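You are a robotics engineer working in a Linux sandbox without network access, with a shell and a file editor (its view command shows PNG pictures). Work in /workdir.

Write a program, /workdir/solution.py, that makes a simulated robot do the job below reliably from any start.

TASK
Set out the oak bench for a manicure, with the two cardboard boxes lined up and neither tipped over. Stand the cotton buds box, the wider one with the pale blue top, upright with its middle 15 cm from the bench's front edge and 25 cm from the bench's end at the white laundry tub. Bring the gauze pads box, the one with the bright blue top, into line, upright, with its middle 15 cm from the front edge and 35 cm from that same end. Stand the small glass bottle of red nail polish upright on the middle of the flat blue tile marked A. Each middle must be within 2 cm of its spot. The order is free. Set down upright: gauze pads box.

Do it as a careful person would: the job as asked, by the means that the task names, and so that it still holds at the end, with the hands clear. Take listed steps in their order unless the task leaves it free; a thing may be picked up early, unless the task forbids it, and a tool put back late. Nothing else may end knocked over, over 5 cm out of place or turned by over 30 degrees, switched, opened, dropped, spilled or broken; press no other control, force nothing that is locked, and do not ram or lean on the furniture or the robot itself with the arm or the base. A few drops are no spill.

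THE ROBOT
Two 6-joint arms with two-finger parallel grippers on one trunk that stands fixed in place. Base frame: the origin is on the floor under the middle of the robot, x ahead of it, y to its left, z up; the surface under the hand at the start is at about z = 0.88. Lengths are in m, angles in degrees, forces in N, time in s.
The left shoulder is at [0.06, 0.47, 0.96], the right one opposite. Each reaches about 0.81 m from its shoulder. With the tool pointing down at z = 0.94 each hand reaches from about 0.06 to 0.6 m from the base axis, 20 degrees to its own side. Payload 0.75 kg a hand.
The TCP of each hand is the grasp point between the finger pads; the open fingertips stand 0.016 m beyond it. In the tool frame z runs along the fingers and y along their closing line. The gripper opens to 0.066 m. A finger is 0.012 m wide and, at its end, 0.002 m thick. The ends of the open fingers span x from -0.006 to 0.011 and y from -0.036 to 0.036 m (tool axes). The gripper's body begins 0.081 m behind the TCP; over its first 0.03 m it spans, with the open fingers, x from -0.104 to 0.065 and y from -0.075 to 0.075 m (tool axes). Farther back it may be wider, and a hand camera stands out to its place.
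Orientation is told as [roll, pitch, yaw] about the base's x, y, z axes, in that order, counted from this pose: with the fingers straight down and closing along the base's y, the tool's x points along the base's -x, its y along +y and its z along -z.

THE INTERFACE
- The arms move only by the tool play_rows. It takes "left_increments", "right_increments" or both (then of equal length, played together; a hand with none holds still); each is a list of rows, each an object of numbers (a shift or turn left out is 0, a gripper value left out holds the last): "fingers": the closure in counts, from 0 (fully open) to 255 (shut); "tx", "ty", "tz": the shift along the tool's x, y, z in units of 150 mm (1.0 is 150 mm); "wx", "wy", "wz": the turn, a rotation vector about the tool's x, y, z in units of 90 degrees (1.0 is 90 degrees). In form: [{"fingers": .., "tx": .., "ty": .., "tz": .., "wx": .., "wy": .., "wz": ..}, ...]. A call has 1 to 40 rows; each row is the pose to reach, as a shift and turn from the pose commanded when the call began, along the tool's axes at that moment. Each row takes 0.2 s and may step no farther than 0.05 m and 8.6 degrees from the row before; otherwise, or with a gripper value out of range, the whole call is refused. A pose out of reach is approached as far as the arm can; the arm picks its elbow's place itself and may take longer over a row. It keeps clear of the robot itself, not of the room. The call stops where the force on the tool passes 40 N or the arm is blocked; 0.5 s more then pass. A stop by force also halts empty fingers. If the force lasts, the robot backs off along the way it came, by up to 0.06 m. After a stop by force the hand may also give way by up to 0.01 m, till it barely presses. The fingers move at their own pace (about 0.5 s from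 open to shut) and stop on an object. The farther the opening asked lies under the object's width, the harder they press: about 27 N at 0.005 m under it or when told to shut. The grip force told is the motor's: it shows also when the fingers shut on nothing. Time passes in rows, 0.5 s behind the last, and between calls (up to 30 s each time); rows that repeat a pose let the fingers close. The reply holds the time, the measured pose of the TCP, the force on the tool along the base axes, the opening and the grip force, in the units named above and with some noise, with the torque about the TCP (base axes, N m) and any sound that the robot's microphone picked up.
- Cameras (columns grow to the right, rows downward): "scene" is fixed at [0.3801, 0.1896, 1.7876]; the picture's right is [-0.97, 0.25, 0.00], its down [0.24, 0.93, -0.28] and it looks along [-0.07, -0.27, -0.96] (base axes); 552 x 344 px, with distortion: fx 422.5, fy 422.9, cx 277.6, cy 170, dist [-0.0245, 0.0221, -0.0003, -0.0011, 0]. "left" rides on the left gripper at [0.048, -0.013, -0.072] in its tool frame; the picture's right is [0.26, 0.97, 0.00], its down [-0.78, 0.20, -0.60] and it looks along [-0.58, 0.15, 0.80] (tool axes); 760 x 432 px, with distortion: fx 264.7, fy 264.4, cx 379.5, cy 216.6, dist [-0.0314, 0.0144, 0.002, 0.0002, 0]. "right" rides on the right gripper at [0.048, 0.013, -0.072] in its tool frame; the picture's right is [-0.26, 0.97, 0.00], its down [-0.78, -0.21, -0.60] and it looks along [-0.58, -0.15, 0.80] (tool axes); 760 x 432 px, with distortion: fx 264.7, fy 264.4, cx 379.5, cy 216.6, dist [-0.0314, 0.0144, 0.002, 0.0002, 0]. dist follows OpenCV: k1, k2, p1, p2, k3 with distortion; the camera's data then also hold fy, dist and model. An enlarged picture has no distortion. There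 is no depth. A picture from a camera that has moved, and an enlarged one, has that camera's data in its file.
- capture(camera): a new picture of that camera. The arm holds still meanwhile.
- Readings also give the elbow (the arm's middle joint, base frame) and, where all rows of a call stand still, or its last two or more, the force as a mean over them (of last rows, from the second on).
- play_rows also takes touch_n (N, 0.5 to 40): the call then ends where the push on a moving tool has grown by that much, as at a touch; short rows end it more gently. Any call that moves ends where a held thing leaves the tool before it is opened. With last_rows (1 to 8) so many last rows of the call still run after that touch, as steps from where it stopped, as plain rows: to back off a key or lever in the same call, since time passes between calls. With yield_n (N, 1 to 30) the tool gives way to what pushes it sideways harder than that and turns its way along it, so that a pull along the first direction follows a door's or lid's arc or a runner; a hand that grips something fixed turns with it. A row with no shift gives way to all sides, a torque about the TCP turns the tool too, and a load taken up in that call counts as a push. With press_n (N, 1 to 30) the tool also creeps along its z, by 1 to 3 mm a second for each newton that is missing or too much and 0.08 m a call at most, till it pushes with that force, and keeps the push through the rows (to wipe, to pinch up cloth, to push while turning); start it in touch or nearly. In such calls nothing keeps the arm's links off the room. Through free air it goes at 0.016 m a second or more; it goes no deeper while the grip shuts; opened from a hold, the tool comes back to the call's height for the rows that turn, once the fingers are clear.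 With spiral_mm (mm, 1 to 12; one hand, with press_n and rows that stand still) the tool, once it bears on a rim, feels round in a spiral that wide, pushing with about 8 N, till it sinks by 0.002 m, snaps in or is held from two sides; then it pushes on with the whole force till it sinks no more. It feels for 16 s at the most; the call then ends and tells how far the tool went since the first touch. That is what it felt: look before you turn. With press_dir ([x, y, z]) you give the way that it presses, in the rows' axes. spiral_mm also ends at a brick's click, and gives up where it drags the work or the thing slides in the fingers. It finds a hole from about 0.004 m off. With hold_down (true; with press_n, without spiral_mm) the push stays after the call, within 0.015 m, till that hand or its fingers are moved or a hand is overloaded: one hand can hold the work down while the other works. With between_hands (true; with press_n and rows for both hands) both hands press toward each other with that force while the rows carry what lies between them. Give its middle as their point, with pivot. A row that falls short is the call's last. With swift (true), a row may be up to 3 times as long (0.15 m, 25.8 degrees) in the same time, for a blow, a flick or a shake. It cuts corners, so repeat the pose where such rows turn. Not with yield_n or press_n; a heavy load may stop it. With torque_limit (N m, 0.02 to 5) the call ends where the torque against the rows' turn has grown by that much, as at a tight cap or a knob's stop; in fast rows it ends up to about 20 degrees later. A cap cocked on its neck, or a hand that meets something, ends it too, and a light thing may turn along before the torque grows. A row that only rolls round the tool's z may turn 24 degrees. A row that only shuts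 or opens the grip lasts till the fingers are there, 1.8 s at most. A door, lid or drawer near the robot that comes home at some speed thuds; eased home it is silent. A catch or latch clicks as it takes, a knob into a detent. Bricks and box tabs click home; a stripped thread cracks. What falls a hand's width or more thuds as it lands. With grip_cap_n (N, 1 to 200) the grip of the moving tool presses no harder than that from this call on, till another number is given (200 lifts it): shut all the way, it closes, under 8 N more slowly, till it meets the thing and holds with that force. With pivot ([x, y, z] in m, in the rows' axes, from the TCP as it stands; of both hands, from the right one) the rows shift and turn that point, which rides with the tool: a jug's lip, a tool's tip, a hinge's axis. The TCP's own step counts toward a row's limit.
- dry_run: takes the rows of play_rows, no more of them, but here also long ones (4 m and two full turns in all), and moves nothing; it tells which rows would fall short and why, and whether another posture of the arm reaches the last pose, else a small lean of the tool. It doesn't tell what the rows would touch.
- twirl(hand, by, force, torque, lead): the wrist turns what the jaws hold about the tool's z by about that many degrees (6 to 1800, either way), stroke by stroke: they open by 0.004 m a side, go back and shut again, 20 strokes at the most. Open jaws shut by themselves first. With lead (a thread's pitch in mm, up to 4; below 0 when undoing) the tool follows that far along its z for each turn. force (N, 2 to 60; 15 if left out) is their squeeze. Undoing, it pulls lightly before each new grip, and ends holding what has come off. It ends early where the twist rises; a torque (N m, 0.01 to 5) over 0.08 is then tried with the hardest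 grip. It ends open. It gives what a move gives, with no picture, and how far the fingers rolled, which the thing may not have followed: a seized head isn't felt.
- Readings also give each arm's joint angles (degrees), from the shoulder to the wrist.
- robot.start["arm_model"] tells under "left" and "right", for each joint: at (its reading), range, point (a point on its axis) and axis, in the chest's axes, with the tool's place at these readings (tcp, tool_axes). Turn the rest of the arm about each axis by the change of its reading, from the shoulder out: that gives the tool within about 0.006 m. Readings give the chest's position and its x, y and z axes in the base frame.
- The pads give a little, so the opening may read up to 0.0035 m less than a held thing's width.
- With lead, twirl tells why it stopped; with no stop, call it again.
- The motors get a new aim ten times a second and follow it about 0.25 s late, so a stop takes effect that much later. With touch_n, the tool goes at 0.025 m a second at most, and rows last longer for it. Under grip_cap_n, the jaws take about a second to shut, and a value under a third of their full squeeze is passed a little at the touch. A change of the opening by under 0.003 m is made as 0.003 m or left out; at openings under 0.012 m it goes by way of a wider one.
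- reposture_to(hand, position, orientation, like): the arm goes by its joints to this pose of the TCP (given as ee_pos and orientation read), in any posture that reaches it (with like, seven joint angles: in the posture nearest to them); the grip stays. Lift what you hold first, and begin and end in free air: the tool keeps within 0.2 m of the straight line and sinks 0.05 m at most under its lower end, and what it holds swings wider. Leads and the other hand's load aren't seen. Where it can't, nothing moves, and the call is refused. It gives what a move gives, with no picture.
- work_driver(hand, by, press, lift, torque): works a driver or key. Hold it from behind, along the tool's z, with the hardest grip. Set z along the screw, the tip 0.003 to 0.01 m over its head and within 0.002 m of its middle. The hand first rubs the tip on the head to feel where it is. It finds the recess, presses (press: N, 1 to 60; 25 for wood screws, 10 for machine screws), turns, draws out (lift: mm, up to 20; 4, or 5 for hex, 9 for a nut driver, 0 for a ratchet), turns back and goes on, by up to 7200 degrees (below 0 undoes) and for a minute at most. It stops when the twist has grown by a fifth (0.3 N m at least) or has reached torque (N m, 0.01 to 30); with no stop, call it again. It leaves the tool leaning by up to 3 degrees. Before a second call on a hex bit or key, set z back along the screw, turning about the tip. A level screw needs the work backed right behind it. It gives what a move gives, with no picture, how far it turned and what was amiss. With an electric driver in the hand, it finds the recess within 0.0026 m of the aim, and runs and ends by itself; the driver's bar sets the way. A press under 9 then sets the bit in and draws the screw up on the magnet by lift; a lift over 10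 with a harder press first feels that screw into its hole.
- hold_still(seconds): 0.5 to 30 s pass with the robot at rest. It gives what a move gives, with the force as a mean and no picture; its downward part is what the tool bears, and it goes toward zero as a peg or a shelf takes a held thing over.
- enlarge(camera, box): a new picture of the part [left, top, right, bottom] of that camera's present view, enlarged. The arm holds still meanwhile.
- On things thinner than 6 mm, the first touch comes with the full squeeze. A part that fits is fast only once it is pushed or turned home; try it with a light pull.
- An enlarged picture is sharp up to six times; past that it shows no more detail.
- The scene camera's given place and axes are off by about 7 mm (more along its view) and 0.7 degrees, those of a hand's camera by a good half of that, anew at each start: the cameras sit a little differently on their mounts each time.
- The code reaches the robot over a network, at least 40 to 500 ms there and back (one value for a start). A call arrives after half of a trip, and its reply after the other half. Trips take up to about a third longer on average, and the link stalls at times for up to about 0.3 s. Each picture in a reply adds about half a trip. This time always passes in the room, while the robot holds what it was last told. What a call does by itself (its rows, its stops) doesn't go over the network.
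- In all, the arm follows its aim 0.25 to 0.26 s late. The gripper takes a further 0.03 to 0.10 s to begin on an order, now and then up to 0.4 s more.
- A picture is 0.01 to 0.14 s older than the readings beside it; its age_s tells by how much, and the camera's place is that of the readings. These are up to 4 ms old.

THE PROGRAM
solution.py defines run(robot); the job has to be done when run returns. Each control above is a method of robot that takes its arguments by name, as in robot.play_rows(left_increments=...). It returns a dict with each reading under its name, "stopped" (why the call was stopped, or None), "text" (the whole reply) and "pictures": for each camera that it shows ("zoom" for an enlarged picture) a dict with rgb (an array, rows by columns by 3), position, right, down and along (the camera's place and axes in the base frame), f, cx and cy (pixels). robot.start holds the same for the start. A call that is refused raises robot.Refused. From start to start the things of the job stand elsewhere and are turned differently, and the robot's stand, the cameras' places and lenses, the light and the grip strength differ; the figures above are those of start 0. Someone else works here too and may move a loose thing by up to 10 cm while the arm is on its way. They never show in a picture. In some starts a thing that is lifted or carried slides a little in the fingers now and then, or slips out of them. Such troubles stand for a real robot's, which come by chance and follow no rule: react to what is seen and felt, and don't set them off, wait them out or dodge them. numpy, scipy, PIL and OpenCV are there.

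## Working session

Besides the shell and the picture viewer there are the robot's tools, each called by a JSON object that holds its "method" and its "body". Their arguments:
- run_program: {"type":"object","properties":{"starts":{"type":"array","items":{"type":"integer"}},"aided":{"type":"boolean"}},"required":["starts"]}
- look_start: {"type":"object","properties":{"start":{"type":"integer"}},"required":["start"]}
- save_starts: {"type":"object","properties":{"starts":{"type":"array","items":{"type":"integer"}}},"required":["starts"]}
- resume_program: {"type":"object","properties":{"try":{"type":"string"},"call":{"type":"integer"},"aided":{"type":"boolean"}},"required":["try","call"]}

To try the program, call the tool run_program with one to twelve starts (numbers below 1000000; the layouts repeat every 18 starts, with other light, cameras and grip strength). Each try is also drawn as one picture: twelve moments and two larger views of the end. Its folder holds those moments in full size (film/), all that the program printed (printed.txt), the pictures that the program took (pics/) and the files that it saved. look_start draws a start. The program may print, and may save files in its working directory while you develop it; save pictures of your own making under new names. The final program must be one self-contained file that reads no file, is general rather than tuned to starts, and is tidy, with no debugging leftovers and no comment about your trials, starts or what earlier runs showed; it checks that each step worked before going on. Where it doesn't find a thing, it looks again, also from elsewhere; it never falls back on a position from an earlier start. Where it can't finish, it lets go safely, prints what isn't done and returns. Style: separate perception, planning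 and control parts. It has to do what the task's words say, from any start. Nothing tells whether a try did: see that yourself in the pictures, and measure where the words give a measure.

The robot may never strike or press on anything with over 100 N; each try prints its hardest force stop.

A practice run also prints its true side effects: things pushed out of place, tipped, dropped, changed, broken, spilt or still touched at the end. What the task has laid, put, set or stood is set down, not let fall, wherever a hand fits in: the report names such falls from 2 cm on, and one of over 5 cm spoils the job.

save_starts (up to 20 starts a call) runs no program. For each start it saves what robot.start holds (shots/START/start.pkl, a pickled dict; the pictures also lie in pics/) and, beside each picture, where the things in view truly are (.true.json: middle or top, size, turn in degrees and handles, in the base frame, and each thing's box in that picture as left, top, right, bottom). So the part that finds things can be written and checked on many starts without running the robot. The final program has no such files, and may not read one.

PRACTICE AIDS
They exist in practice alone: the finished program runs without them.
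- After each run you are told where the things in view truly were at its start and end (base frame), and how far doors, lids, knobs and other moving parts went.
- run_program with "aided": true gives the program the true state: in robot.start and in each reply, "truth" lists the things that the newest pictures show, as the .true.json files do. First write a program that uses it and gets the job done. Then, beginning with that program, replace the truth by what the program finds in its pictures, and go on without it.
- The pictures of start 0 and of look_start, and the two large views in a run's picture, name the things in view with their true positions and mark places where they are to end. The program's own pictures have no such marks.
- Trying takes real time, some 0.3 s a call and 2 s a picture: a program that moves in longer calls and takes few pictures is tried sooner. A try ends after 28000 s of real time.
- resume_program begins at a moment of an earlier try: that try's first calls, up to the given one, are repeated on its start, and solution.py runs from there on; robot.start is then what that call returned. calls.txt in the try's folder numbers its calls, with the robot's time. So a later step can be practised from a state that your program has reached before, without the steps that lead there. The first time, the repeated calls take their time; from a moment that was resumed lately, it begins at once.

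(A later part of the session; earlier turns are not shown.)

```bash
cd /workdir && ls && wc -l src/*.py && cat src/00_head.py src/10_picture.py
```

```text
dev
pics
runs
shots
solution.py
src
start0
  189 src/00_head.py
  356 src/10_picture.py
  284 src/20_survey.py
   53 src/30_linkage.py
  246 src/40_plan.py
  155 src/50_arm.py
  204 src/60_job.py
 1487 total
"""Sets out the oak bench for a manicure.

Perception fits the outlines of the things and of the bench's edges to the pictures, and keeps
one estimate of where they stand and of how far the cameras and hands are from their readings.
Planning picks an order, a grip and a low way across the bench for each thing.
Control moves the arms, guides each grasp by the hand's camera and checks every step.
"""
import copy
import itertools
from dataclasses import dataclass, replace

import cv2
import numpy as np
from scipy import sparse
from scipy.linalg import block_diag
from scipy.optimize import least_squares
from scipy.sparse.csgraph import dijkstra
from scipy.spatial import KDTree
from scipy.spatial.transform import Rotation

# ---------------------------------------------------------------------------------------------
# The job, its things and the robot's hands (metres, radians, base frame)
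# ---------------------------------------------------------------------------------------------

HANDS = ("left", "right")
BENCH_Z = 0.88
BENCH_THICKNESS = 0.03
UP = np.array([0.0, 0.0, 1.0])
DEGREE = np.radians(1.0)


@dataclass(frozen=True)
class Thing:
    """A thing of the job. Its own frame lies at the middle of its foot, x along its length."""
    name: str
    shape: str
    size: tuple
    colour: str


COTTON = Thing("cotton buds box", "box", (0.100, 0.040, 0.080), "pale")
GAUZE = Thing("gauze pads box", "box", (0.085, 0.040, 0.085), "bright")
BOTTLE = Thing("nail polish bottle", "bottle", (0.030, 0.030, 0.073), "red")
TILE = Thing("tile", "tile", (0.052, 0.052, 0.014), "bright")
THINGS = (COTTON, GAUZE, BOTTLE, TILE)

# The least turn after which a shape looks the same again.
SYMMETRY = {"box": np.pi, "tile": np.pi / 2, "bottle": 1e-6}

# Where the boxes belong: distance from the bench's front edge and from its end at the tub.
SPOTS = {COTTON: (0.15, 0.25), GAUZE: (0.15, 0.35)}
TOLERANCE = 0.02

# The bottle's profile as (radius, height) rings.
BOTTLE_BODY = ((0.0140, 0.0005), (0.0150, 0.0030), (0.0150, 0.0300))
BOTTLE_CAP = ((0.0095, 0.0400), (0.0092, 0.0728))

FULL_OPENING = 0.066
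FINGERTIP_Z = 0.016
# Corners of the finger on the tool's +y side, with y counted from half the opening.
FINGER = np.array([[0.0172, 0.0222, -0.030], [0.0080, 0.0023, 0.016], [0.0080, 0.0003, 0.016],
                   [-0.0020, 0.0003, 0.016], [-0.0202, 0.0052, -0.036], [-0.0020, 0.0023, 0.016],
                   [-0.0180, 0.0222, -0.030], [0.0230, 0.0052, -0.036],
                   [0.0240, 0.0070, -0.055], [0.0240, 0.0240, -0.055],
                   [0.0200, 0.0070, -0.075], [0.0200, 0.0240, -0.075],
                   [-0.0200, 0.0070, -0.075], [-0.0200, 0.0240, -0.075]])
# Blocks of the hand behind the fingers, as (least corner, greatest corner) in the tool frame.
HAND_BLOCKS = np.array([[[-0.020, -0.075, -0.103], [0.020, 0.075, -0.075]],
                        [[0.020, -0.022, -0.105], [0.065, 0.022, -0.068]],
                        [[-0.104, -0.024, -0.145], [-0.040, 0.024, -0.088]],
                        [[-0.035, -0.032, -0.230], [0.035, 0.032, -0.100]]])
WRIST_Z = -0.2


# ---------------------------------------------------------------------------------------------
# Geometry
# ---------------------------------------------------------------------------------------------

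TOOL_DOWN = np.diag([-1.0, 1.0, -1.0])


def unit(v):
    return v / np.maximum(np.linalg.norm(v, axis=-1, keepdims=True), 1e-12)


def wrap(angle, period=2 * np.pi):
    return (angle + period / 2) % period - period / 2


def turn(rotvec):
    return cv2.Rodrigues(np.asarray(rotvec, float))[0]


def rotvec_of(axes):
    return Rotation.from_matrix(axes).as_rotvec()


def yawed(angle):
    return turn([0.0, 0.0, angle])


def pitched(angle):
    return turn([0.0, angle, 0.0])


@dataclass(frozen=True, eq=False)
class Frame:
    """A place and three axes (the columns of a rotation matrix)."""
    origin: np.ndarray
    axes: np.ndarray

    def to_base(self, points):
        return points @ self.axes.T + self.origin

    def to_own(self, points):
        return (points - self.origin) @ self.axes

    def inverse(self):
        return Frame(-self.origin @ self.axes, self.axes.T)

    def __matmul__(self, other):
        return Frame(self.to_base(other.origin), self.axes @ other.axes)

    def nudged(self, shift, rotvec=(0.0, 0.0, 0.0)):
        """This frame shifted and turned about its origin, both along the base's axes."""
        return Frame(self.origin + shift, turn(rotvec) @ self.axes)


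def standing(pose, foot=BENCH_Z):
    """The frame of something that stands upright at pose = (x, y, yaw)."""
    return Frame(np.array([pose[0], pose[1], foot]), yawed(pose[2]))


def pose_of(frame):
    return np.array([*frame.origin[:2], np.arctan2(frame.axes[1, 0], frame.axes[0, 0])])


def foot_height(thing, place, tile):
    """The bottle stands on the tile where it is over it; all else stands on the bench."""
    on_tile = thing is BOTTLE and tile is not None and np.linalg.norm(place[:2] - tile[:2]) < 0.028
    return BENCH_Z + TILE.size[2] * on_tile


def placed(thing, pose, layout):
    """The frame of a thing that stands at `pose` among the things of a layout."""
    return standing(pose, foot_height(thing, pose, layout.get(TILE)))


def lattice(*axes):
    return np.stack(np.meshgrid(*axes, indexing="ij"), axis=-1).reshape(-1, len(axes))


def span(half, step):
    return np.arange(-round(half / step), round(half / step) + 1) * step


def read_tool(reply, hand):
    axes = Rotation.from_euler("xyz", reply[hand + "_orientation"], degrees=True).as_matrix()
    return Frame(np.array(reply[hand + "_ee_pos"], float), axes @ TOOL_DOWN)


def rings(profile, count=24):
    angles = np.linspace(0, 2 * np.pi, count, endpoint=False)
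    return np.array([[r * np.cos(a), r * np.sin(a), z] for r, z in profile for a in angles])


def corners(thing, margin=0.0):
    """Points in the thing's own frame whose convex hull is its shape, grown by a margin."""
    length, width, height = thing.size
    signs = np.array([[1, 1, 1], [-1, 1, 1], [-1, -1, 1], [1, -1, 1]])
    if thing.shape == "bottle":
        points = rings(BOTTLE_BODY + BOTTLE_CAP)
    elif thing.shape == "box":
        points = np.vstack([signs * [length / 2, width / 2, z] for z in (0.0, height)])
    else:
        rounded = [[length / 2 - a, width / 2 - b, z]
                   for a, b in ((0.0, 0.004), (0.004, 0.0), (0.0012, 0.0012))
                   for z in (0.002, height - 0.002)]
        rounded += [[length / 2 - 0.002, width / 2 - 0.002, z] for z in (0.0, height)]
        points = np.vstack([signs * point for point in rounded])
    return points + (points - UP * height / 2) * 2 * margin / np.array(thing.size)


def finger_corners(side, opening):
    return (FINGER + [0.0, opening / 2, 0.0]) * [1, side, 1]


def block_corners(block):
    return np.array(list(itertools.product(*block.T)))


# ---------------------------------------------------------------------------------------------
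# Perception: pictures and outlines
# ---------------------------------------------------------------------------------------------

OAK_CHROMA = np.array([0.18, -0.33])
NEAREST = 0.012


def ramp(values, low, high):
    return np.clip((values - low) / (high - low), 0.0, 1.0).astype(np.float32)


class Picture:
    """An undistorted picture with its colour cues, each a map of values from 0 to 1."""

    def __init__(self, data):
        axes = np.array([data["right"], data["down"], data["along"]], float).T
        self.given = Frame(np.array(data["position"], float), Rotation.from_matrix(axes).as_matrix())
        self.focal = np.array([data["f"], data.get("fy", data["f"])])
        self.centre = np.array([data["cx"], data["cy"]])
        rgb = np.ascontiguousarray(data["rgb"], np.float32)
        self.height, self.width = rgb.shape[:2]
        self.clear = np.ones(rgb.shape[:2], np.float32)
        if "dist" in data:
            rgb = self._undistorted(rgb, np.array(data["dist"], float))
        self.rgb = cv2.GaussianBlur(rgb, (0, 0), 0.7)
        self.cues = self._colour_cues()

    def _undistorted(self, rgb, dist):
        lens = np.array([[self.focal[0], 0, self.centre[0]], [0, self.focal[1], self.centre[1]], [0, 0, 1]])
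        maps = cv2.initUndistortRectifyMap(lens, dist, None, lens, (self.width, self.height), cv2.CV_32F)
        self.clear = cv2.remap(self.clear, *maps, cv2.INTER_NEAREST)
        return cv2.remap(rgb, *maps, cv2.INTER_LINEAR, borderMode=cv2.BORDER_REPLICATE)

    def _colour_cues(self):
        """Colour classes, after the oak in view has been used to balance colour and exposure."""
        logs = np.log(self.rgb + 8)
        chroma = np.dstack([logs[..., 0] - logs[..., 1], logs[..., 2] - logs[..., 1]])
        level = self.rgb.max(axis=2)
        oak = (np.abs(chroma - OAK_CHROMA) < [0.13, 0.13]).all(axis=2) & (level > 110)
        oak_level = 190.0
        if oak.mean() > 0.03:
            chroma += np.clip(OAK_CHROMA - np.median(chroma[oak], axis=0), -0.08, 0.08)
            oak_level = np.median(level[oak])
        redness, blueness = chroma[..., 0], chroma[..., 1] - chroma[..., 0]
        level = level / oak_level
        lit = ramp(level, 0.22, 0.40)
        bright = ramp(-redness, 0.17, 0.32) * ramp(level, 0.12, 0.25)
        cool = np.maximum(ramp(blueness, -0.42, -0.14) * lit, bright)
        return {"red": ramp(redness, 0.40, 0.70) * ramp(level, 0.15, 0.30),
                "bright": bright,
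                "pale": ramp(blueness, -0.02, 0.06) * (1 - bright) * ramp(level, 0.45, 0.60),
                "cool": cool,
                "pale outline": cool - 0.5 * bright,
                "bright outline": 0.5 * cool + 0.5 * bright,
                "oak": ramp(level * (1 - np.exp(blueness)), 0.05, 0.30),
                "bare": (np.abs(chroma - OAK_CHROMA) < [0.14, 0.17]).all(axis=2).astype(np.float32),
                "dark": 1 - ramp(level, 0.30, 0.60)}

    def project(self, camera, points):
        own = camera.to_own(points)
        return own[..., :2] / np.maximum(own[..., 2:], 1e-4) * self.focal + self.centre

    def sample(self, image, pixels):
        """Values of a map at pixels of any shape; zero outside the picture."""
        flat = np.clip(pixels, -9, 9999).reshape(-1, 2).astype(np.float32)
        padded = np.vstack([flat, np.zeros((-len(flat) % 256 or 256, 2), np.float32)]).reshape(-1, 256, 2)
        values = cv2.remap(image, padded, None, cv2.INTER_LINEAR)
        return values.reshape(-1, *image.shape[2:])[:len(flat)].reshape(*pixels.shape[:-1], *image.shape[2:])

    def hull_mask(self, camera, points, margin):
        """The pixels that a convex body covers, and `margin` pixels round them."""
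        mask = np.zeros((self.height, self.width), np.uint8)
        own = camera.to_own(points)
        ahead, behind = own[own[:, 2] >= NEAREST], own[own[:, 2] < NEAREST]
        if len(ahead):
            cuts = [a + (b - a) * (a[2] - NEAREST) / (a[2] - b[2]) for a in ahead for b in behind]
            pixels = self.project(camera, camera.to_base(np.vstack([ahead, *cuts])))
            hull = cv2.convexHull(np.round(pixels).astype(np.int32))
            cv2.fillConvexPoly(mask, hull, 1)
            cv2.polylines(mask, [hull], True, 1, max(1, 2 * margin))
        return mask.astype(np.float32)

    def without(self, camera, bodies, margin):
        """This picture with some convex bodies masked out."""
        masked = copy.copy(self)
        for points in bodies:
            masked.clear = masked.clear * (1 - self.hull_mask(camera, points, margin))
        return masked


@dataclass(eq=False)
class Outline:
    """Points on a body's edges, each with the direction that leads out of it as the eye sees it.

    Going outward, the named cue falls; with no cue, the colour changes in some way.
    """
    points: np.ndarray
    outward: np.ndarray
    cue: str


def outline_along(segments, eye, inner, cue, spacing):
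    points, tangents = [np.zeros((0, 3))], [np.zeros((0, 3))]
    for a, b in segments:
        count = max(1, round(np.linalg.norm(b - a) / spacing))
        points.append(a + np.outer((np.arange(count) + 0.5) / count, b - a))
        tangents.append(np.tile(b - a, (count, 1)))
    points = np.vstack(points)
    outward = unit(np.cross(np.vstack(tangents), points - eye))
    outward *= np.sign(np.sum(outward * (points - inner), axis=1))[:, None]
    return Outline(points, outward, cue)


def rim(points, eye):
    """Index pairs of the edges that bound a convex body as the eye sees it."""
    rays = unit(points - eye)
    ahead = unit(rays.mean(axis=0))
    across = np.linalg.svd(ahead[None])[2][1:]
    flat = rays @ across.T / np.maximum(rays @ ahead, 0.02)[:, None]
    hull = cv2.convexHull(flat.astype(np.float32), returnPoints=False).ravel()
    return list(zip(hull, np.roll(hull, -1)))


def silhouette(points, eye, cue, spacing):
    segments = [(points[i], points[j]) for i, j in rim(points, eye)]
    return outline_along(segments, eye, points.mean(axis=0), cue, spacing)


def box_creases(thing, eye, spacing):
    """The edges between two faces of a box that both face the eye."""
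    points, middle = corners(thing), UP * thing.size[2] / 2
    half = np.array(thing.size) / 2
    facing = np.sign(eye - middle) * (np.abs(eye - middle) - half > 0.04 * np.linalg.norm(eye - middle))
    sides = np.sign(points - middle)
    segments = [(points[i], points[j]) for i, j in itertools.combinations(range(8), 2)
                if np.sum((sides[i] == sides[j]) & (sides[i] == facing)) == 2]
    return outline_along(segments, eye, middle, None, spacing)


def bottle_outlines(eye):
    """The red body's rim where the cap leaves it free, and the cap's top."""
    sight = unit(eye - UP * 0.03)
    glass_mirrors_bench = sight[2] > np.cos(np.radians(35))
    body = silhouette(rings(BOTTLE_BODY[-1:] if glass_mirrors_bench else BOTTLE_BODY, 32), eye, "red", 0.003)
    shoulder = BOTTLE_BODY[-1][1]
    towards_eye = body.points[:, None] + np.linspace(0, 0.08, 41)[:, None] * unit(eye - body.points)[:, None]
    covered = ((np.linalg.norm(towards_eye[..., :2], axis=2) < 0.0125) & (towards_eye[..., 2] > shoulder)
               & (towards_eye[..., 2] < BOTTLE.size[2] + 0.002)).any(axis=1)
    if sight[2] < np.sin(np.radians(40)):
        covered |= body.outward[:, 2] > 0.35
    outlines = [Outline(body.points[~covered], body.outward[~covered], "red")]
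    if unit(eye - UP * BOTTLE.size[2])[2] > 0.4:
        outlines.append(silhouette(rings(BOTTLE_CAP[-1:], 16), eye, "cool", 0.004))
    return outlines


def thing_outlines(thing, eye):
    """The outlines of a thing in its own frame, for an eye given in that frame."""
    if thing.shape == "bottle":
        return bottle_outlines(eye)
    if thing.shape == "tile":
        return [silhouette(corners(thing), eye, "bright", 0.004)]
    return [silhouette(corners(thing), eye, thing.colour + " outline", 0.004), box_creases(thing, eye, 0.004)]


def bench_outline(eye, edge):
    """The front edge (0) or the end (1) of the bench, whose frame lies at the corner between them."""
    corner = -UP * BENCH_THICKNESS * (eye[edge] < 0)
    far = ([0.0, 0.95, 0.0], [0.42, 0.0, 0.0])[edge]
    return outline_along([(corner, corner + far)], eye, np.array([0.3, 0.5, 0.0]), "oak", 0.008)


def colour_spots(thing):
    """Points in the thing's own frame at which its colour shows from above."""
    length, width, height = thing.size
    if thing.shape == "bottle":
        return rings([(0.0125, BOTTLE_BODY[-1][1])], 12)
    if thing.shape == "tile":
        return rings([(0.021, height)], 12)
    return np.array([[x * length, y * width, height] for x in np.linspace(-0.4, 0.4, 5) for y in (-0.3, 0.0, 0.3)])


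@dataclass(eq=False)
class Edges:
    """Where the points of an outline were found: a pixel on the edge, and the edge's normal."""
    points: np.ndarray
    pixels: np.ndarray
    normals: np.ndarray
    slack: np.ndarray
    in_view: int

    def only(self, chosen):
        return Edges(self.points[chosen], self.pixels[chosen], self.normals[chosen], self.slack[chosen], self.in_view)


def trace(picture, camera, frame, outline, reach):
    """Looks across an outline for its edge, up to `reach` times each point's slack away."""
    points = frame.to_base(outline.points)
    depth = camera.to_own(points)[:, 2]
    pixels = picture.project(camera, points)
    keep = (depth > 2 * NEAREST) & (picture.sample(picture.clear, pixels) > 0.99)
    points, depth, pixels = points[keep], depth[keep], pixels[keep]
    outward = outline.outward[keep] @ frame.axes.T
    tangent = np.cross(outward, points - camera.origin)
    along = unit(picture.project(camera, points + 1e-4 * unit(tangent)) - pixels)
    normals = along[:, ::-1] * [1, -1]
    normals *= np.sign(np.sum(normals * (picture.project(camera, points + 1e-4 * outward) - pixels), axis=1))[:, None]
    slack = 0.8 + 0.0005 * picture.focal[0] / depth
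    if not len(points):
        return Edges(outline.points[keep], pixels, normals, slack, 0)

    span = int(np.ceil(reach * slack.max())) + 5
    offsets = np.arange(-span, span + 1.0)
    across = pixels[:, None] + offsets[:, None] * normals[:, None]
    colours = picture.sample(picture.rgb, across)
    change = np.linalg.norm(np.roll(colours, -1, axis=1) - np.roll(colours, 1, axis=1), axis=2)

    def mean_at(values, shifts):
        return np.mean([np.roll(values, -shift, axis=1) for shift in shifts], axis=0)

    if outline.cue:
        cue = picture.sample(picture.cues[outline.cue], across)
        step = mean_at(cue, (-3, -2, -1)) - mean_at(cue, (1, 2, 3))
        score = np.where(step > 0.25, step * np.sqrt(change), 0.0)
    else:
        score = np.where(change > 9, np.sqrt(change), 0.0)
    nearness = 1 - 0.5 * (offsets / (reach * slack[:, None])) ** 2
    score *= np.where(nearness >= 0.5, nearness, 0.0)
    score *= mean_at(picture.sample(picture.clear, across), (-2, 0, 2)) > 0.99

    rows, best = np.arange(len(points)), score.argmax(axis=1)
    found = score[rows, best] > 0
    window = np.clip(best[:, None] + np.arange(-2, 3), 0, 2 * span)
    weights = change[rows[:, None], window] ** 3 + 1e-9
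    shift = np.sum(weights * offsets[window], axis=1) / weights.sum(axis=1)
    pixels = pixels + shift[:, None] * normals
    return Edges(outline.points[keep], pixels, normals, slack, len(points)).only(found)


def misses(picture, camera, frame, edges):
    """How far each point's image lies from its edge, in units of its slack."""
    gaps = picture.project(camera, frame.to_base(edges.points)) - edges.pixels
    return np.sum(gaps * edges.normals, axis=1) / edges.slack


def contrast(picture, camera, frame, outlines, shifts, probe, least):
    """For each shift of a body: the mean fall of the cues across its outlines.

    The mean is taken over at least `least` points, so that a body barely in view scores low.
    """
    total, count = 0.0, 0.0
    for outline in outlines:
        if outline.cue and len(outline.points):
            points = frame.to_base(outline.points)
            pixel = np.linalg.norm(points - camera.origin, axis=1, keepdims=True) / picture.focal[0]
            step = outline.outward @ frame.axes.T * np.maximum(probe, 2.5 * pixel)
            sides = [picture.project(camera, side + shifts[:, None]) for side in (points - step, points + step)]
            seen = picture.sample(picture.clear, sides[0]) * picture.sample(picture.clear, sides[1])
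            inner, outer = (picture.sample(picture.cues[outline.cue], side) for side in sides)
            total, count = total + np.sum((inner - outer) * seen, axis=1), count + seen.sum(axis=1)
    return total / np.maximum(count, least)


def best_pose(picture, camera, thing, foot, middle, shifts, yaws):
    """The (score, pose) among shifts from `middle` and yaws that suits the picture best."""
    shifts = np.column_stack([shifts, np.zeros(len(shifts))])
    best = (-np.inf, None)
    for yaw in yaws:
        frame = standing([*middle, yaw], foot)
        outlines = [Outline(o.points[::2], o.outward[::2], o.cue)
                    for o in thing_outlines(thing, frame.to_own(camera.origin))]
        least = 0.5 * sum(len(o.points) for o in outlines if o.cue)
        spots = picture.project(camera, frame.to_base(colour_spots(thing)) + shifts[:, None])
        seen = picture.sample(picture.clear, spots)
        colour = (picture.sample(picture.cues[thing.colour], spots) * seen).sum(axis=1) / np.maximum(seen.sum(axis=1), 4)
        scores = np.minimum(colour, 0.8) * (0.2 + contrast(picture, camera, frame, outlines, shifts, 0.004, least))
        k = scores.argmax()
        best = max(best, (scores[k], np.array([*(middle + shifts[k, :2]), yaw])), key=lambda found: found[0])
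    return best


def nearest_fit(picture, camera, thing, foot, pose):
    """The pose within a centimetre or so of `pose` at which the thing's outline shows best."""
    frame = standing(pose, foot)
    outlines = thing_outlines(thing, frame.to_own(camera.origin))
    shifts = lattice(span(0.012, 0.002), span(0.012, 0.002), [0.0])
    least = 0.25 * sum(len(outline.points) for outline in outlines if outline.cue)
    scores = contrast(picture, camera, frame, outlines, shifts, 0.003, least) - 5 * np.linalg.norm(shifts, axis=1)
    return pose + shifts[scores.argmax()]


def likely_poses(picture, camera, thing, tile, region):
    """Poses within region = (x0, y0, x1, y1) at which the thing may be standing, best first."""
    cell = 0.004
    xs, ys = np.arange(region[0], region[2], cell), np.arange(region[1], region[3], cell)
    cells = lattice(xs, ys, [BENCH_Z + colour_spots(thing)[0, 2]]).reshape(len(xs), len(ys), 3)
    pixels = picture.project(camera, cells)
    coloured = picture.sample(picture.cues[thing.colour] * picture.clear, pixels) > 0.5
    patches = cv2.morphologyEx(coloured.astype(np.uint8), cv2.MORPH_CLOSE, np.ones((3, 3), np.uint8))
    count, labels, stats, _ = cv2.connectedComponentsWithStats(patches)
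    smallest = {"box": 40, "tile": 25, "bottle": 4}[thing.shape]
    period = SYMMETRY[thing.shape]
    found = []
    for label in sorted(range(1, count), key=lambda k: -stats[k, cv2.CC_STAT_AREA])[:5]:
        if stats[label, cv2.CC_STAT_AREA] < smallest:
            break
        patch = (labels == label).astype(np.uint8)
        middle = cells[patch > 0][:, :2].mean(axis=0)
        places = cells[cv2.dilate(patch, np.ones((7, 7), np.uint8)) > 0][:, :2]
        places = places[np.argsort(np.linalg.norm(places - middle, axis=1))[:1500]]
        foot = foot_height(thing, middle, tile)
        _, pose = best_pose(picture, camera, thing, foot, middle, places - middle, np.arange(0, period, np.radians(10)))
        foot = foot_height(thing, pose, tile)
        yaws = pose[2] + span(min(np.radians(7.5), period / 4), np.radians(2.5))
        found.append(best_pose(picture, camera, thing, foot, pose[:2], lattice(*[span(0.012, 0.002)] * 2), yaws))
    return [pose for score, pose in sorted(found, key=lambda f: -f[0]) if score > 0.22]


def likely_bench(picture, camera, pose, edge, play, twist):
    """The bench pose near `pose` at which its front edge (0) or its end (1) shows best, or None."""
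    best = (0.4, None)
    for yaw in pose[2] + span(twist, np.radians(0.5)):
        frame = standing([pose[0], pose[1], yaw])
        outline = bench_outline(frame.to_own(camera.origin), edge)
        shifts = np.outer(span(play, 0.003), frame.axes[:, edge])
        scores = contrast(picture, camera, frame, [outline], shifts, 0.004, 16)
        k = scores.argmax()
        if scores[k] > best[0]:
            best = (scores[k], np.array([*(pose[:2] + shifts[k, :2]), yaw]))
    return best[1]


def locate_hand_camera(picture, tool):
    """The hand camera's frame in the tool frame, from where it sees the open fingertips, or None."""
    camera, own = tool.inverse() @ picture.given, standing([0, 0, 0], 0)
    outlines = []
    for side in (-1, 1):
        a, b, c, d, e = tip = finger_corners(side, FULL_OPENING)[:5]
        segments = [(b + 0.08 * (a - b), b + 0.5 * (a - b)), (c, d), (d + 0.08 * (e - d), d + 0.5 * (e - d))]
        outlines.append(outline_along(segments, camera.origin, tip.mean(axis=0), "dark", 0.002))
    shifts = lattice(*[span(0.016, 0.002)] * 3)
    camera = camera.nudged(-shifts[contrast(picture, camera, own, outlines, shifts, 0.0015, 10).argmax()])
    for reach in (3, 2, 1.5):
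        edges = [trace(picture, camera, own, outline, reach) for outline in outlines]
        if any(len(e.points) < 0.6 * len(o.points) for e, o in zip(edges, outlines)):
            return None

        def residuals(shift):
            return np.concatenate([misses(picture, camera.nudged(shift), own, e) for e in edges])

        fit = least_squares(residuals, np.zeros(3), loss="cauchy", f_scale=0.3, x_scale=0.001)
        camera = camera.nudged(fit.x)
    return camera if np.median(np.abs(fit.fun)) < 0.3 else None
```

```bash
cd /workdir && cat src/20_survey.py
```

```text
# ---------------------------------------------------------------------------------------------
# Perception: one estimate of the bench, the things and the errors of cameras and hands
# ---------------------------------------------------------------------------------------------

BENCH = "bench"
BENCH_EDGES = ((BENCH, 0), (BENCH, 1))
UNKNOWN = np.diag([0.2, 0.2, 1.0]) ** 2
NEARBY = np.diag([0.01, 0.01, 0.1]) ** 2
LEAST_POINTS = 10
WORK_REGION = (0.15, -0.65, 0.78, 0.60)
CELL = 0.01
GRID = np.stack(np.meshgrid(np.arange(WORK_REGION[0], WORK_REGION[2], CELL),
                            np.arange(WORK_REGION[1], WORK_REGION[3], CELL), indexing="ij"), axis=-1)
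HAND_ERROR = np.diag([0.006] * 3 + [2.5 * DEGREE] * 3) ** 2


@dataclass(eq=False)
class View:
    """A picture, the camera that took it and, for a hand's camera, the tool's reading."""
    picture: Picture
    source: str
    tool: Frame = None


@dataclass(eq=False)
class Sighting:
    """The edges of a thing, or one edge of the bench, as found in a picture.

    Of the `whole` number of points on its outline, some are in view and some of those were found.
    """
    part: object
    body: object
    foot: float
    pose: np.ndarray
    edges: list
    found: int = 0
    in_view: int = 0
    whole: int = 0

    @property
    def share(self):
        return self.found / max(self.in_view, 1)

    def shows(self, share_in_view, share_of_whole):
        return self.share >= share_in_view and self.found >= max(LEAST_POINTS, share_of_whole * self.whole)


class Survey:
    """A Kalman filter whose measurements are the edges found in pictures."""

    def __init__(self, scene_picture):
        along = scene_picture.given.axes[:, 2]
        scene = block_diag(0.007 ** 2 * np.eye(3) + 0.012 ** 2 * np.outer(along, along),
                           (0.6 * DEGREE) ** 2 * np.eye(3))
        blocks = {"scene": scene, "left": HAND_ERROR, "right": HAND_ERROR,
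                  BENCH: np.diag([0.2, 0.3, 0.1]) ** 2, **{thing: UNKNOWN for thing in THINGS}}
        ends = np.cumsum([len(block) for block in blocks.values()])
        self.at = {key: slice(end - len(blocks[key]), end) for key, end in zip(blocks, ends)}
        self.cov = block_diag(*blocks.values())
        self.mean = np.zeros(len(self.cov))
        self.mean[self.at[BENCH]] = [0.24, -0.45, 0.0]
        self.known = set()
        self.mounts = {}
        self.last_tools = {}
        self.clutter = np.zeros(GRID.shape[:2], bool)

    def pose(self, body):
        return self.mean[self.at[body]].copy() if body in self.known or body == BENCH else None

    def layout(self):
        return {thing: self.pose(thing) for thing in THINGS if thing in self.known}

    def frame(self, body):
        return placed(body, self.pose(body), self.layout())

    def true_tool(self, hand, tool, state=None):
        """Where a tool that reads `tool` truly is."""
        error = (self.mean if state is None else state)[self.at[hand]]
        return tool.nudged(error[:3], error[3:])

    def reading_for(self, hand, tool):
        """What a tool has to read in order to be truly at `tool`."""
        error = self.mean[self.at[hand]]
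        return tool.nudged(-error[:3], -error[3:])

    def camera(self, view, state):
        if view.source in HANDS:
            return self.true_tool(view.source, view.tool, state) @ self.mounts[view.source]
        error = state[self.at["scene"]]
        return view.picture.given.nudged(error[:3], error[3:])

    def forget(self, thing):
        self.known.discard(thing)
        self.cov = self._loosened(self.cov, thing)

    def expect(self, thing, pose):
        """Notes where a thing has been put, until a picture tells better."""
        self.known.add(thing)
        self.mean[self.at[thing]] = pose
        self.cov = self._loosened(self.cov, thing, NEARBY)

    def _loosened(self, cov, body, prior=UNKNOWN):
        cov, at = cov.copy(), self.at[body]
        cov[at, :] = cov[:, at] = 0.0
        cov[at, at] = prior
        return cov

    def _drift(self, hand, tool):
        """A hand's error changes with its posture, the more the farther it has gone."""
        last = self.last_tools.get(hand, tool)
        gone = np.linalg.norm(tool.origin - last.origin) + 0.2 * np.linalg.norm(rotvec_of(tool.axes @ last.axes.T))
        kept, at = np.exp(-(gone + 0.004) / 0.8), self.at[hand]
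        self.mean[at] *= kept
        self.cov[at, :] *= kept
        self.cov[:, at] *= kept
        self.cov[at, at] += (1 - kept ** 2) * HAND_ERROR
        self.last_tools[hand] = tool

    def _misses(self, view, state, sighting):
        camera, frame = self.camera(view, state), standing(state[self.at[sighting.body]], sighting.foot)
        return np.concatenate([misses(view.picture, camera, frame, edges) for edges in sighting.edges])

    def _solve(self, view, mean, cov, sightings, state, robust=True):
        """The most likely (state, covariance, cost), given a prior and some sightings."""
        prior = np.linalg.inv(cov)
        indices = np.arange(len(mean))
        for _ in range(4):
            information, gradient = prior.copy(), prior @ (state - mean)
            cost = (state - mean) @ gradient
            for sighting in sightings:
                used = np.concatenate([indices[self.at[view.source]], indices[self.at[sighting.body]]])
                miss = self._misses(view, state, sighting)
                slopes = np.column_stack([self._misses(view, state + 1e-6 * (indices == k), sighting) - miss
                                          for k in used]) / 1e-6
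                weights = (1 / (1 + (miss / 0.7) ** 2) if robust else np.ones(len(miss))) / 3
                information[np.ix_(used, used)] += slopes.T @ (slopes * weights[:, None])
                gradient[used] += slopes.T @ (weights * miss)
                cost += weights @ miss ** 2
            state = state - np.linalg.solve(information, gradient)
        return state, np.linalg.inv(information), cost

    def _sight(self, view, part, pose, prior):
        """Fits one thing or bench edge on its own, starting at `pose`, and tells how well it shows."""
        body = BENCH if part in BENCH_EDGES else part
        picture, at = view.picture, self.at[body]
        foot = foot_height(body, pose, self.pose(TILE))
        mean, cov = self.mean.copy(), self._loosened(self.cov, body, prior)
        mean[at] = pose
        state = mean
        for reach in (5, 3, 2):
            camera, frame = self.camera(view, state), standing(state[at], foot)
            eye = frame.to_own(camera.origin)
            outlines = [bench_outline(eye, part[1])] if body == BENCH else thing_outlines(body, eye)
            outlines = [outline for outline in outlines if outline.cue or reach < 5]
            edges = [trace(picture, camera, frame, outline, reach) for outline in outlines]
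            if sum(len(e.points) for e in edges) < LEAST_POINTS:
                break
            state, _, _ = self._solve(view, mean, cov, [Sighting(part, body, foot, pose, edges)], state)
        camera, frame = self.camera(view, state), standing(state[at], foot)
        edges = [e.only(np.abs(misses(picture, camera, frame, e)) < 1.0) for e in edges]
        cued = [(outline, e) for outline, e in zip(outlines, edges) if outline.cue]
        return Sighting(part, body, foot, state[at], edges, found=sum(len(e.points) for _, e in cued),
                        in_view=sum(e.in_view for _, e in cued), whole=sum(len(o.points) for o, _ in cued))

    def _sight_thing(self, view, thing):
        """Looks for a thing at its last place and, unless it plainly stands there, all round.

        Returns a sighting or None, and whether that last place is in view and empty.
        """
        picture, camera, old = view.picture, self.camera(view, self.mean), self.pose(thing)
        best, vacated = None, False
        if old is not None:
            foot = foot_height(thing, old, self.pose(TILE))
            near = self._sight(view, thing, nearest_fit(picture, camera, thing, foot, old), NEARBY)
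            vacated = near.in_view > max(2 * LEAST_POINTS, 0.3 * near.whole) and near.share < 0.25
            if near.shows(0.6, 0.2):
                best = near
        if camera.origin[2] > BENCH_Z + thing.size[2] + 0.02 and not (best and best.share > 0.88):
            region = WORK_REGION if old is None or vacated else (*(old[:2] - 0.2), *(old[:2] + 0.2))
            for pose in likely_poses(picture, camera, thing, self.pose(TILE), region)[:3]:
                if old is not None:
                    pose[2] = old[2] + wrap(pose[2] - old[2], SYMMETRY[thing.shape])
                found = self._sight(view, thing, pose, UNKNOWN)
                if found.shows(0.68, 0.45) and (best is None or found.found > 1.1 * best.found):
                    best = found
        return best, vacated

    def _sight_bench(self, view, edge, pose):
        part = (BENCH, edge)
        play = 0.05 if part in self.known else (0.14, 0.3)[edge]
        twist = (6 if view.source in HANDS or (BENCH, 0) not in self.known and edge == 0 else 1.5) * DEGREE
        pose = likely_bench(view.picture, self.camera(view, self.mean), pose, edge, play, twist)
        if pose is None:
            return None
        sighting = self._sight(view, part, pose, UNKNOWN)
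        return sighting if sighting.shows(0.6, 0.12) else None

    def _behind(self, view, layout, body):
        """The view with those things masked out that may stand between the camera and a body."""
        camera = self.camera(view, self.mean)
        ranges = {thing: np.linalg.norm(pose[:2] - camera.origin[:2]) for thing, pose in layout.items()}
        if body in (TILE, BENCH):
            before = [thing for thing in layout if thing is not body]
        else:
            before = [thing for thing in layout if thing is not TILE and ranges[thing] < ranges.get(body, 0.0)]
        hulls = [placed(thing, layout[thing], layout).to_base(corners(thing, 0.002)) for thing in before]
        return replace(view, picture=view.picture.without(camera, hulls, 2))

    def take_in(self, view, held=None):
        """Updates the estimate with a picture. Returns the things and bench edges seen in it."""
        if view.source in HANDS:
            self._drift(view.source, view.tool)
        layout, sightings = self.layout(), []
        for thing in (thing for thing in THINGS if thing is not held):
            sighting, vacated = self._sight_thing(self._behind(view, layout, thing), thing)
            if sighting:
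                layout[thing] = sighting.pose
                sightings.append(sighting)
            elif vacated:
                self.forget(thing)
        bare = self._behind(view, layout, BENCH)
        front = self._sight_bench(bare, 0, self.pose(BENCH))
        end = self._sight_bench(bare, 1, front.pose if front and (BENCH, 1) not in self.known else self.pose(BENCH))
        sightings += [sighting for sighting in (front, end) if sighting]
        self._absorb(view, sightings)
        if view.source == "scene":
            self._map_clutter(bare)
        return {sighting.part for sighting in sightings}

    def _map_clutter(self, view):
        """Notes the cells of the bench top at which something other than bare oak shows."""
        picture = view.picture
        pixels = picture.project(self.camera(view, self.mean), np.dstack([GRID, np.full(GRID.shape[:2], BENCH_Z)]))
        shown = picture.sample(picture.clear, pixels) > 0.99
        covered = (picture.sample(picture.cues["bare"], pixels) < 0.5) & shown
        covered = cv2.morphologyEx(covered.astype(np.uint8), cv2.MORPH_OPEN, np.ones((2, 2), np.uint8)) > 0
        self.clutter = np.where(shown, covered, self.clutter)

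    def _absorb(self, view, sightings):
        """Solves for all sightings together, dropping old places that no longer fit."""
        def solve(loose, used):
            mean, cov = self.mean.copy(), self.cov
            for sighting in loose:
                mean[self.at[sighting.body]] = sighting.pose
                cov = self._loosened(cov, sighting.body)
            return self._solve(view, mean, cov, used, mean, robust=False)

        loose = [s for s in sightings if s.body != BENCH and (s.body not in self.known or view.source == "scene")]
        best = solve(loose, sightings)
        while best[2] > 25:
            trials = [(solve(loose, [t for t in sightings if t is not s]) if s.body == BENCH
                       else solve(loose + [s], sightings), s) for s in sightings if s not in loose]
            trial, culprit = min(trials, key=lambda t: t[0][2], default=(best, None))
            if trial[2] > best[2] - 25:
                break
            best = trial
            if culprit.body == BENCH:
                sightings.remove(culprit)
            else:
                loose.append(culprit)
        self.mean, self.cov, self.cost = best
        self.known.update(sighting.part for sighting in sightings)


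def hand_view(survey, hand, data, reply, load=()):
    """A hand camera's picture, with the fingers and the load (given in the tool frame) masked out."""
    fingers = [finger_corners(side, reply[hand + "_grip_width"]) for side in (-1, 1)]
    return View(Picture(data).without(survey.mounts[hand], [*fingers, *load], 4), hand, read_tool(reply, hand))


def scene_view(survey, data, reply, load=()):
    """A picture of the scene camera, with the arms and the load (given in the base frame) masked out."""
    view = View(Picture(data), "scene")
    cube = lattice(*[[-0.045, 0.045]] * 3)
    bodies = list(load)
    for hand in HANDS:
        tool = read_tool(reply, hand)
        bodies += [tool.to_base(block_corners(block)) for block in HAND_BLOCKS]
        bodies += [tool.to_base(finger_corners(side, reply[hand + "_grip_width"])) for side in (-1, 1)]
        bodies.append(np.vstack([reply[hand + "_elbow"] + cube, tool.to_base(UP * WRIST_Z) + cube]))
    margin = round(0.012 * view.picture.focal[0])
    return replace(view, picture=view.picture.without(survey.camera(view, survey.mean), bodies, margin))
```

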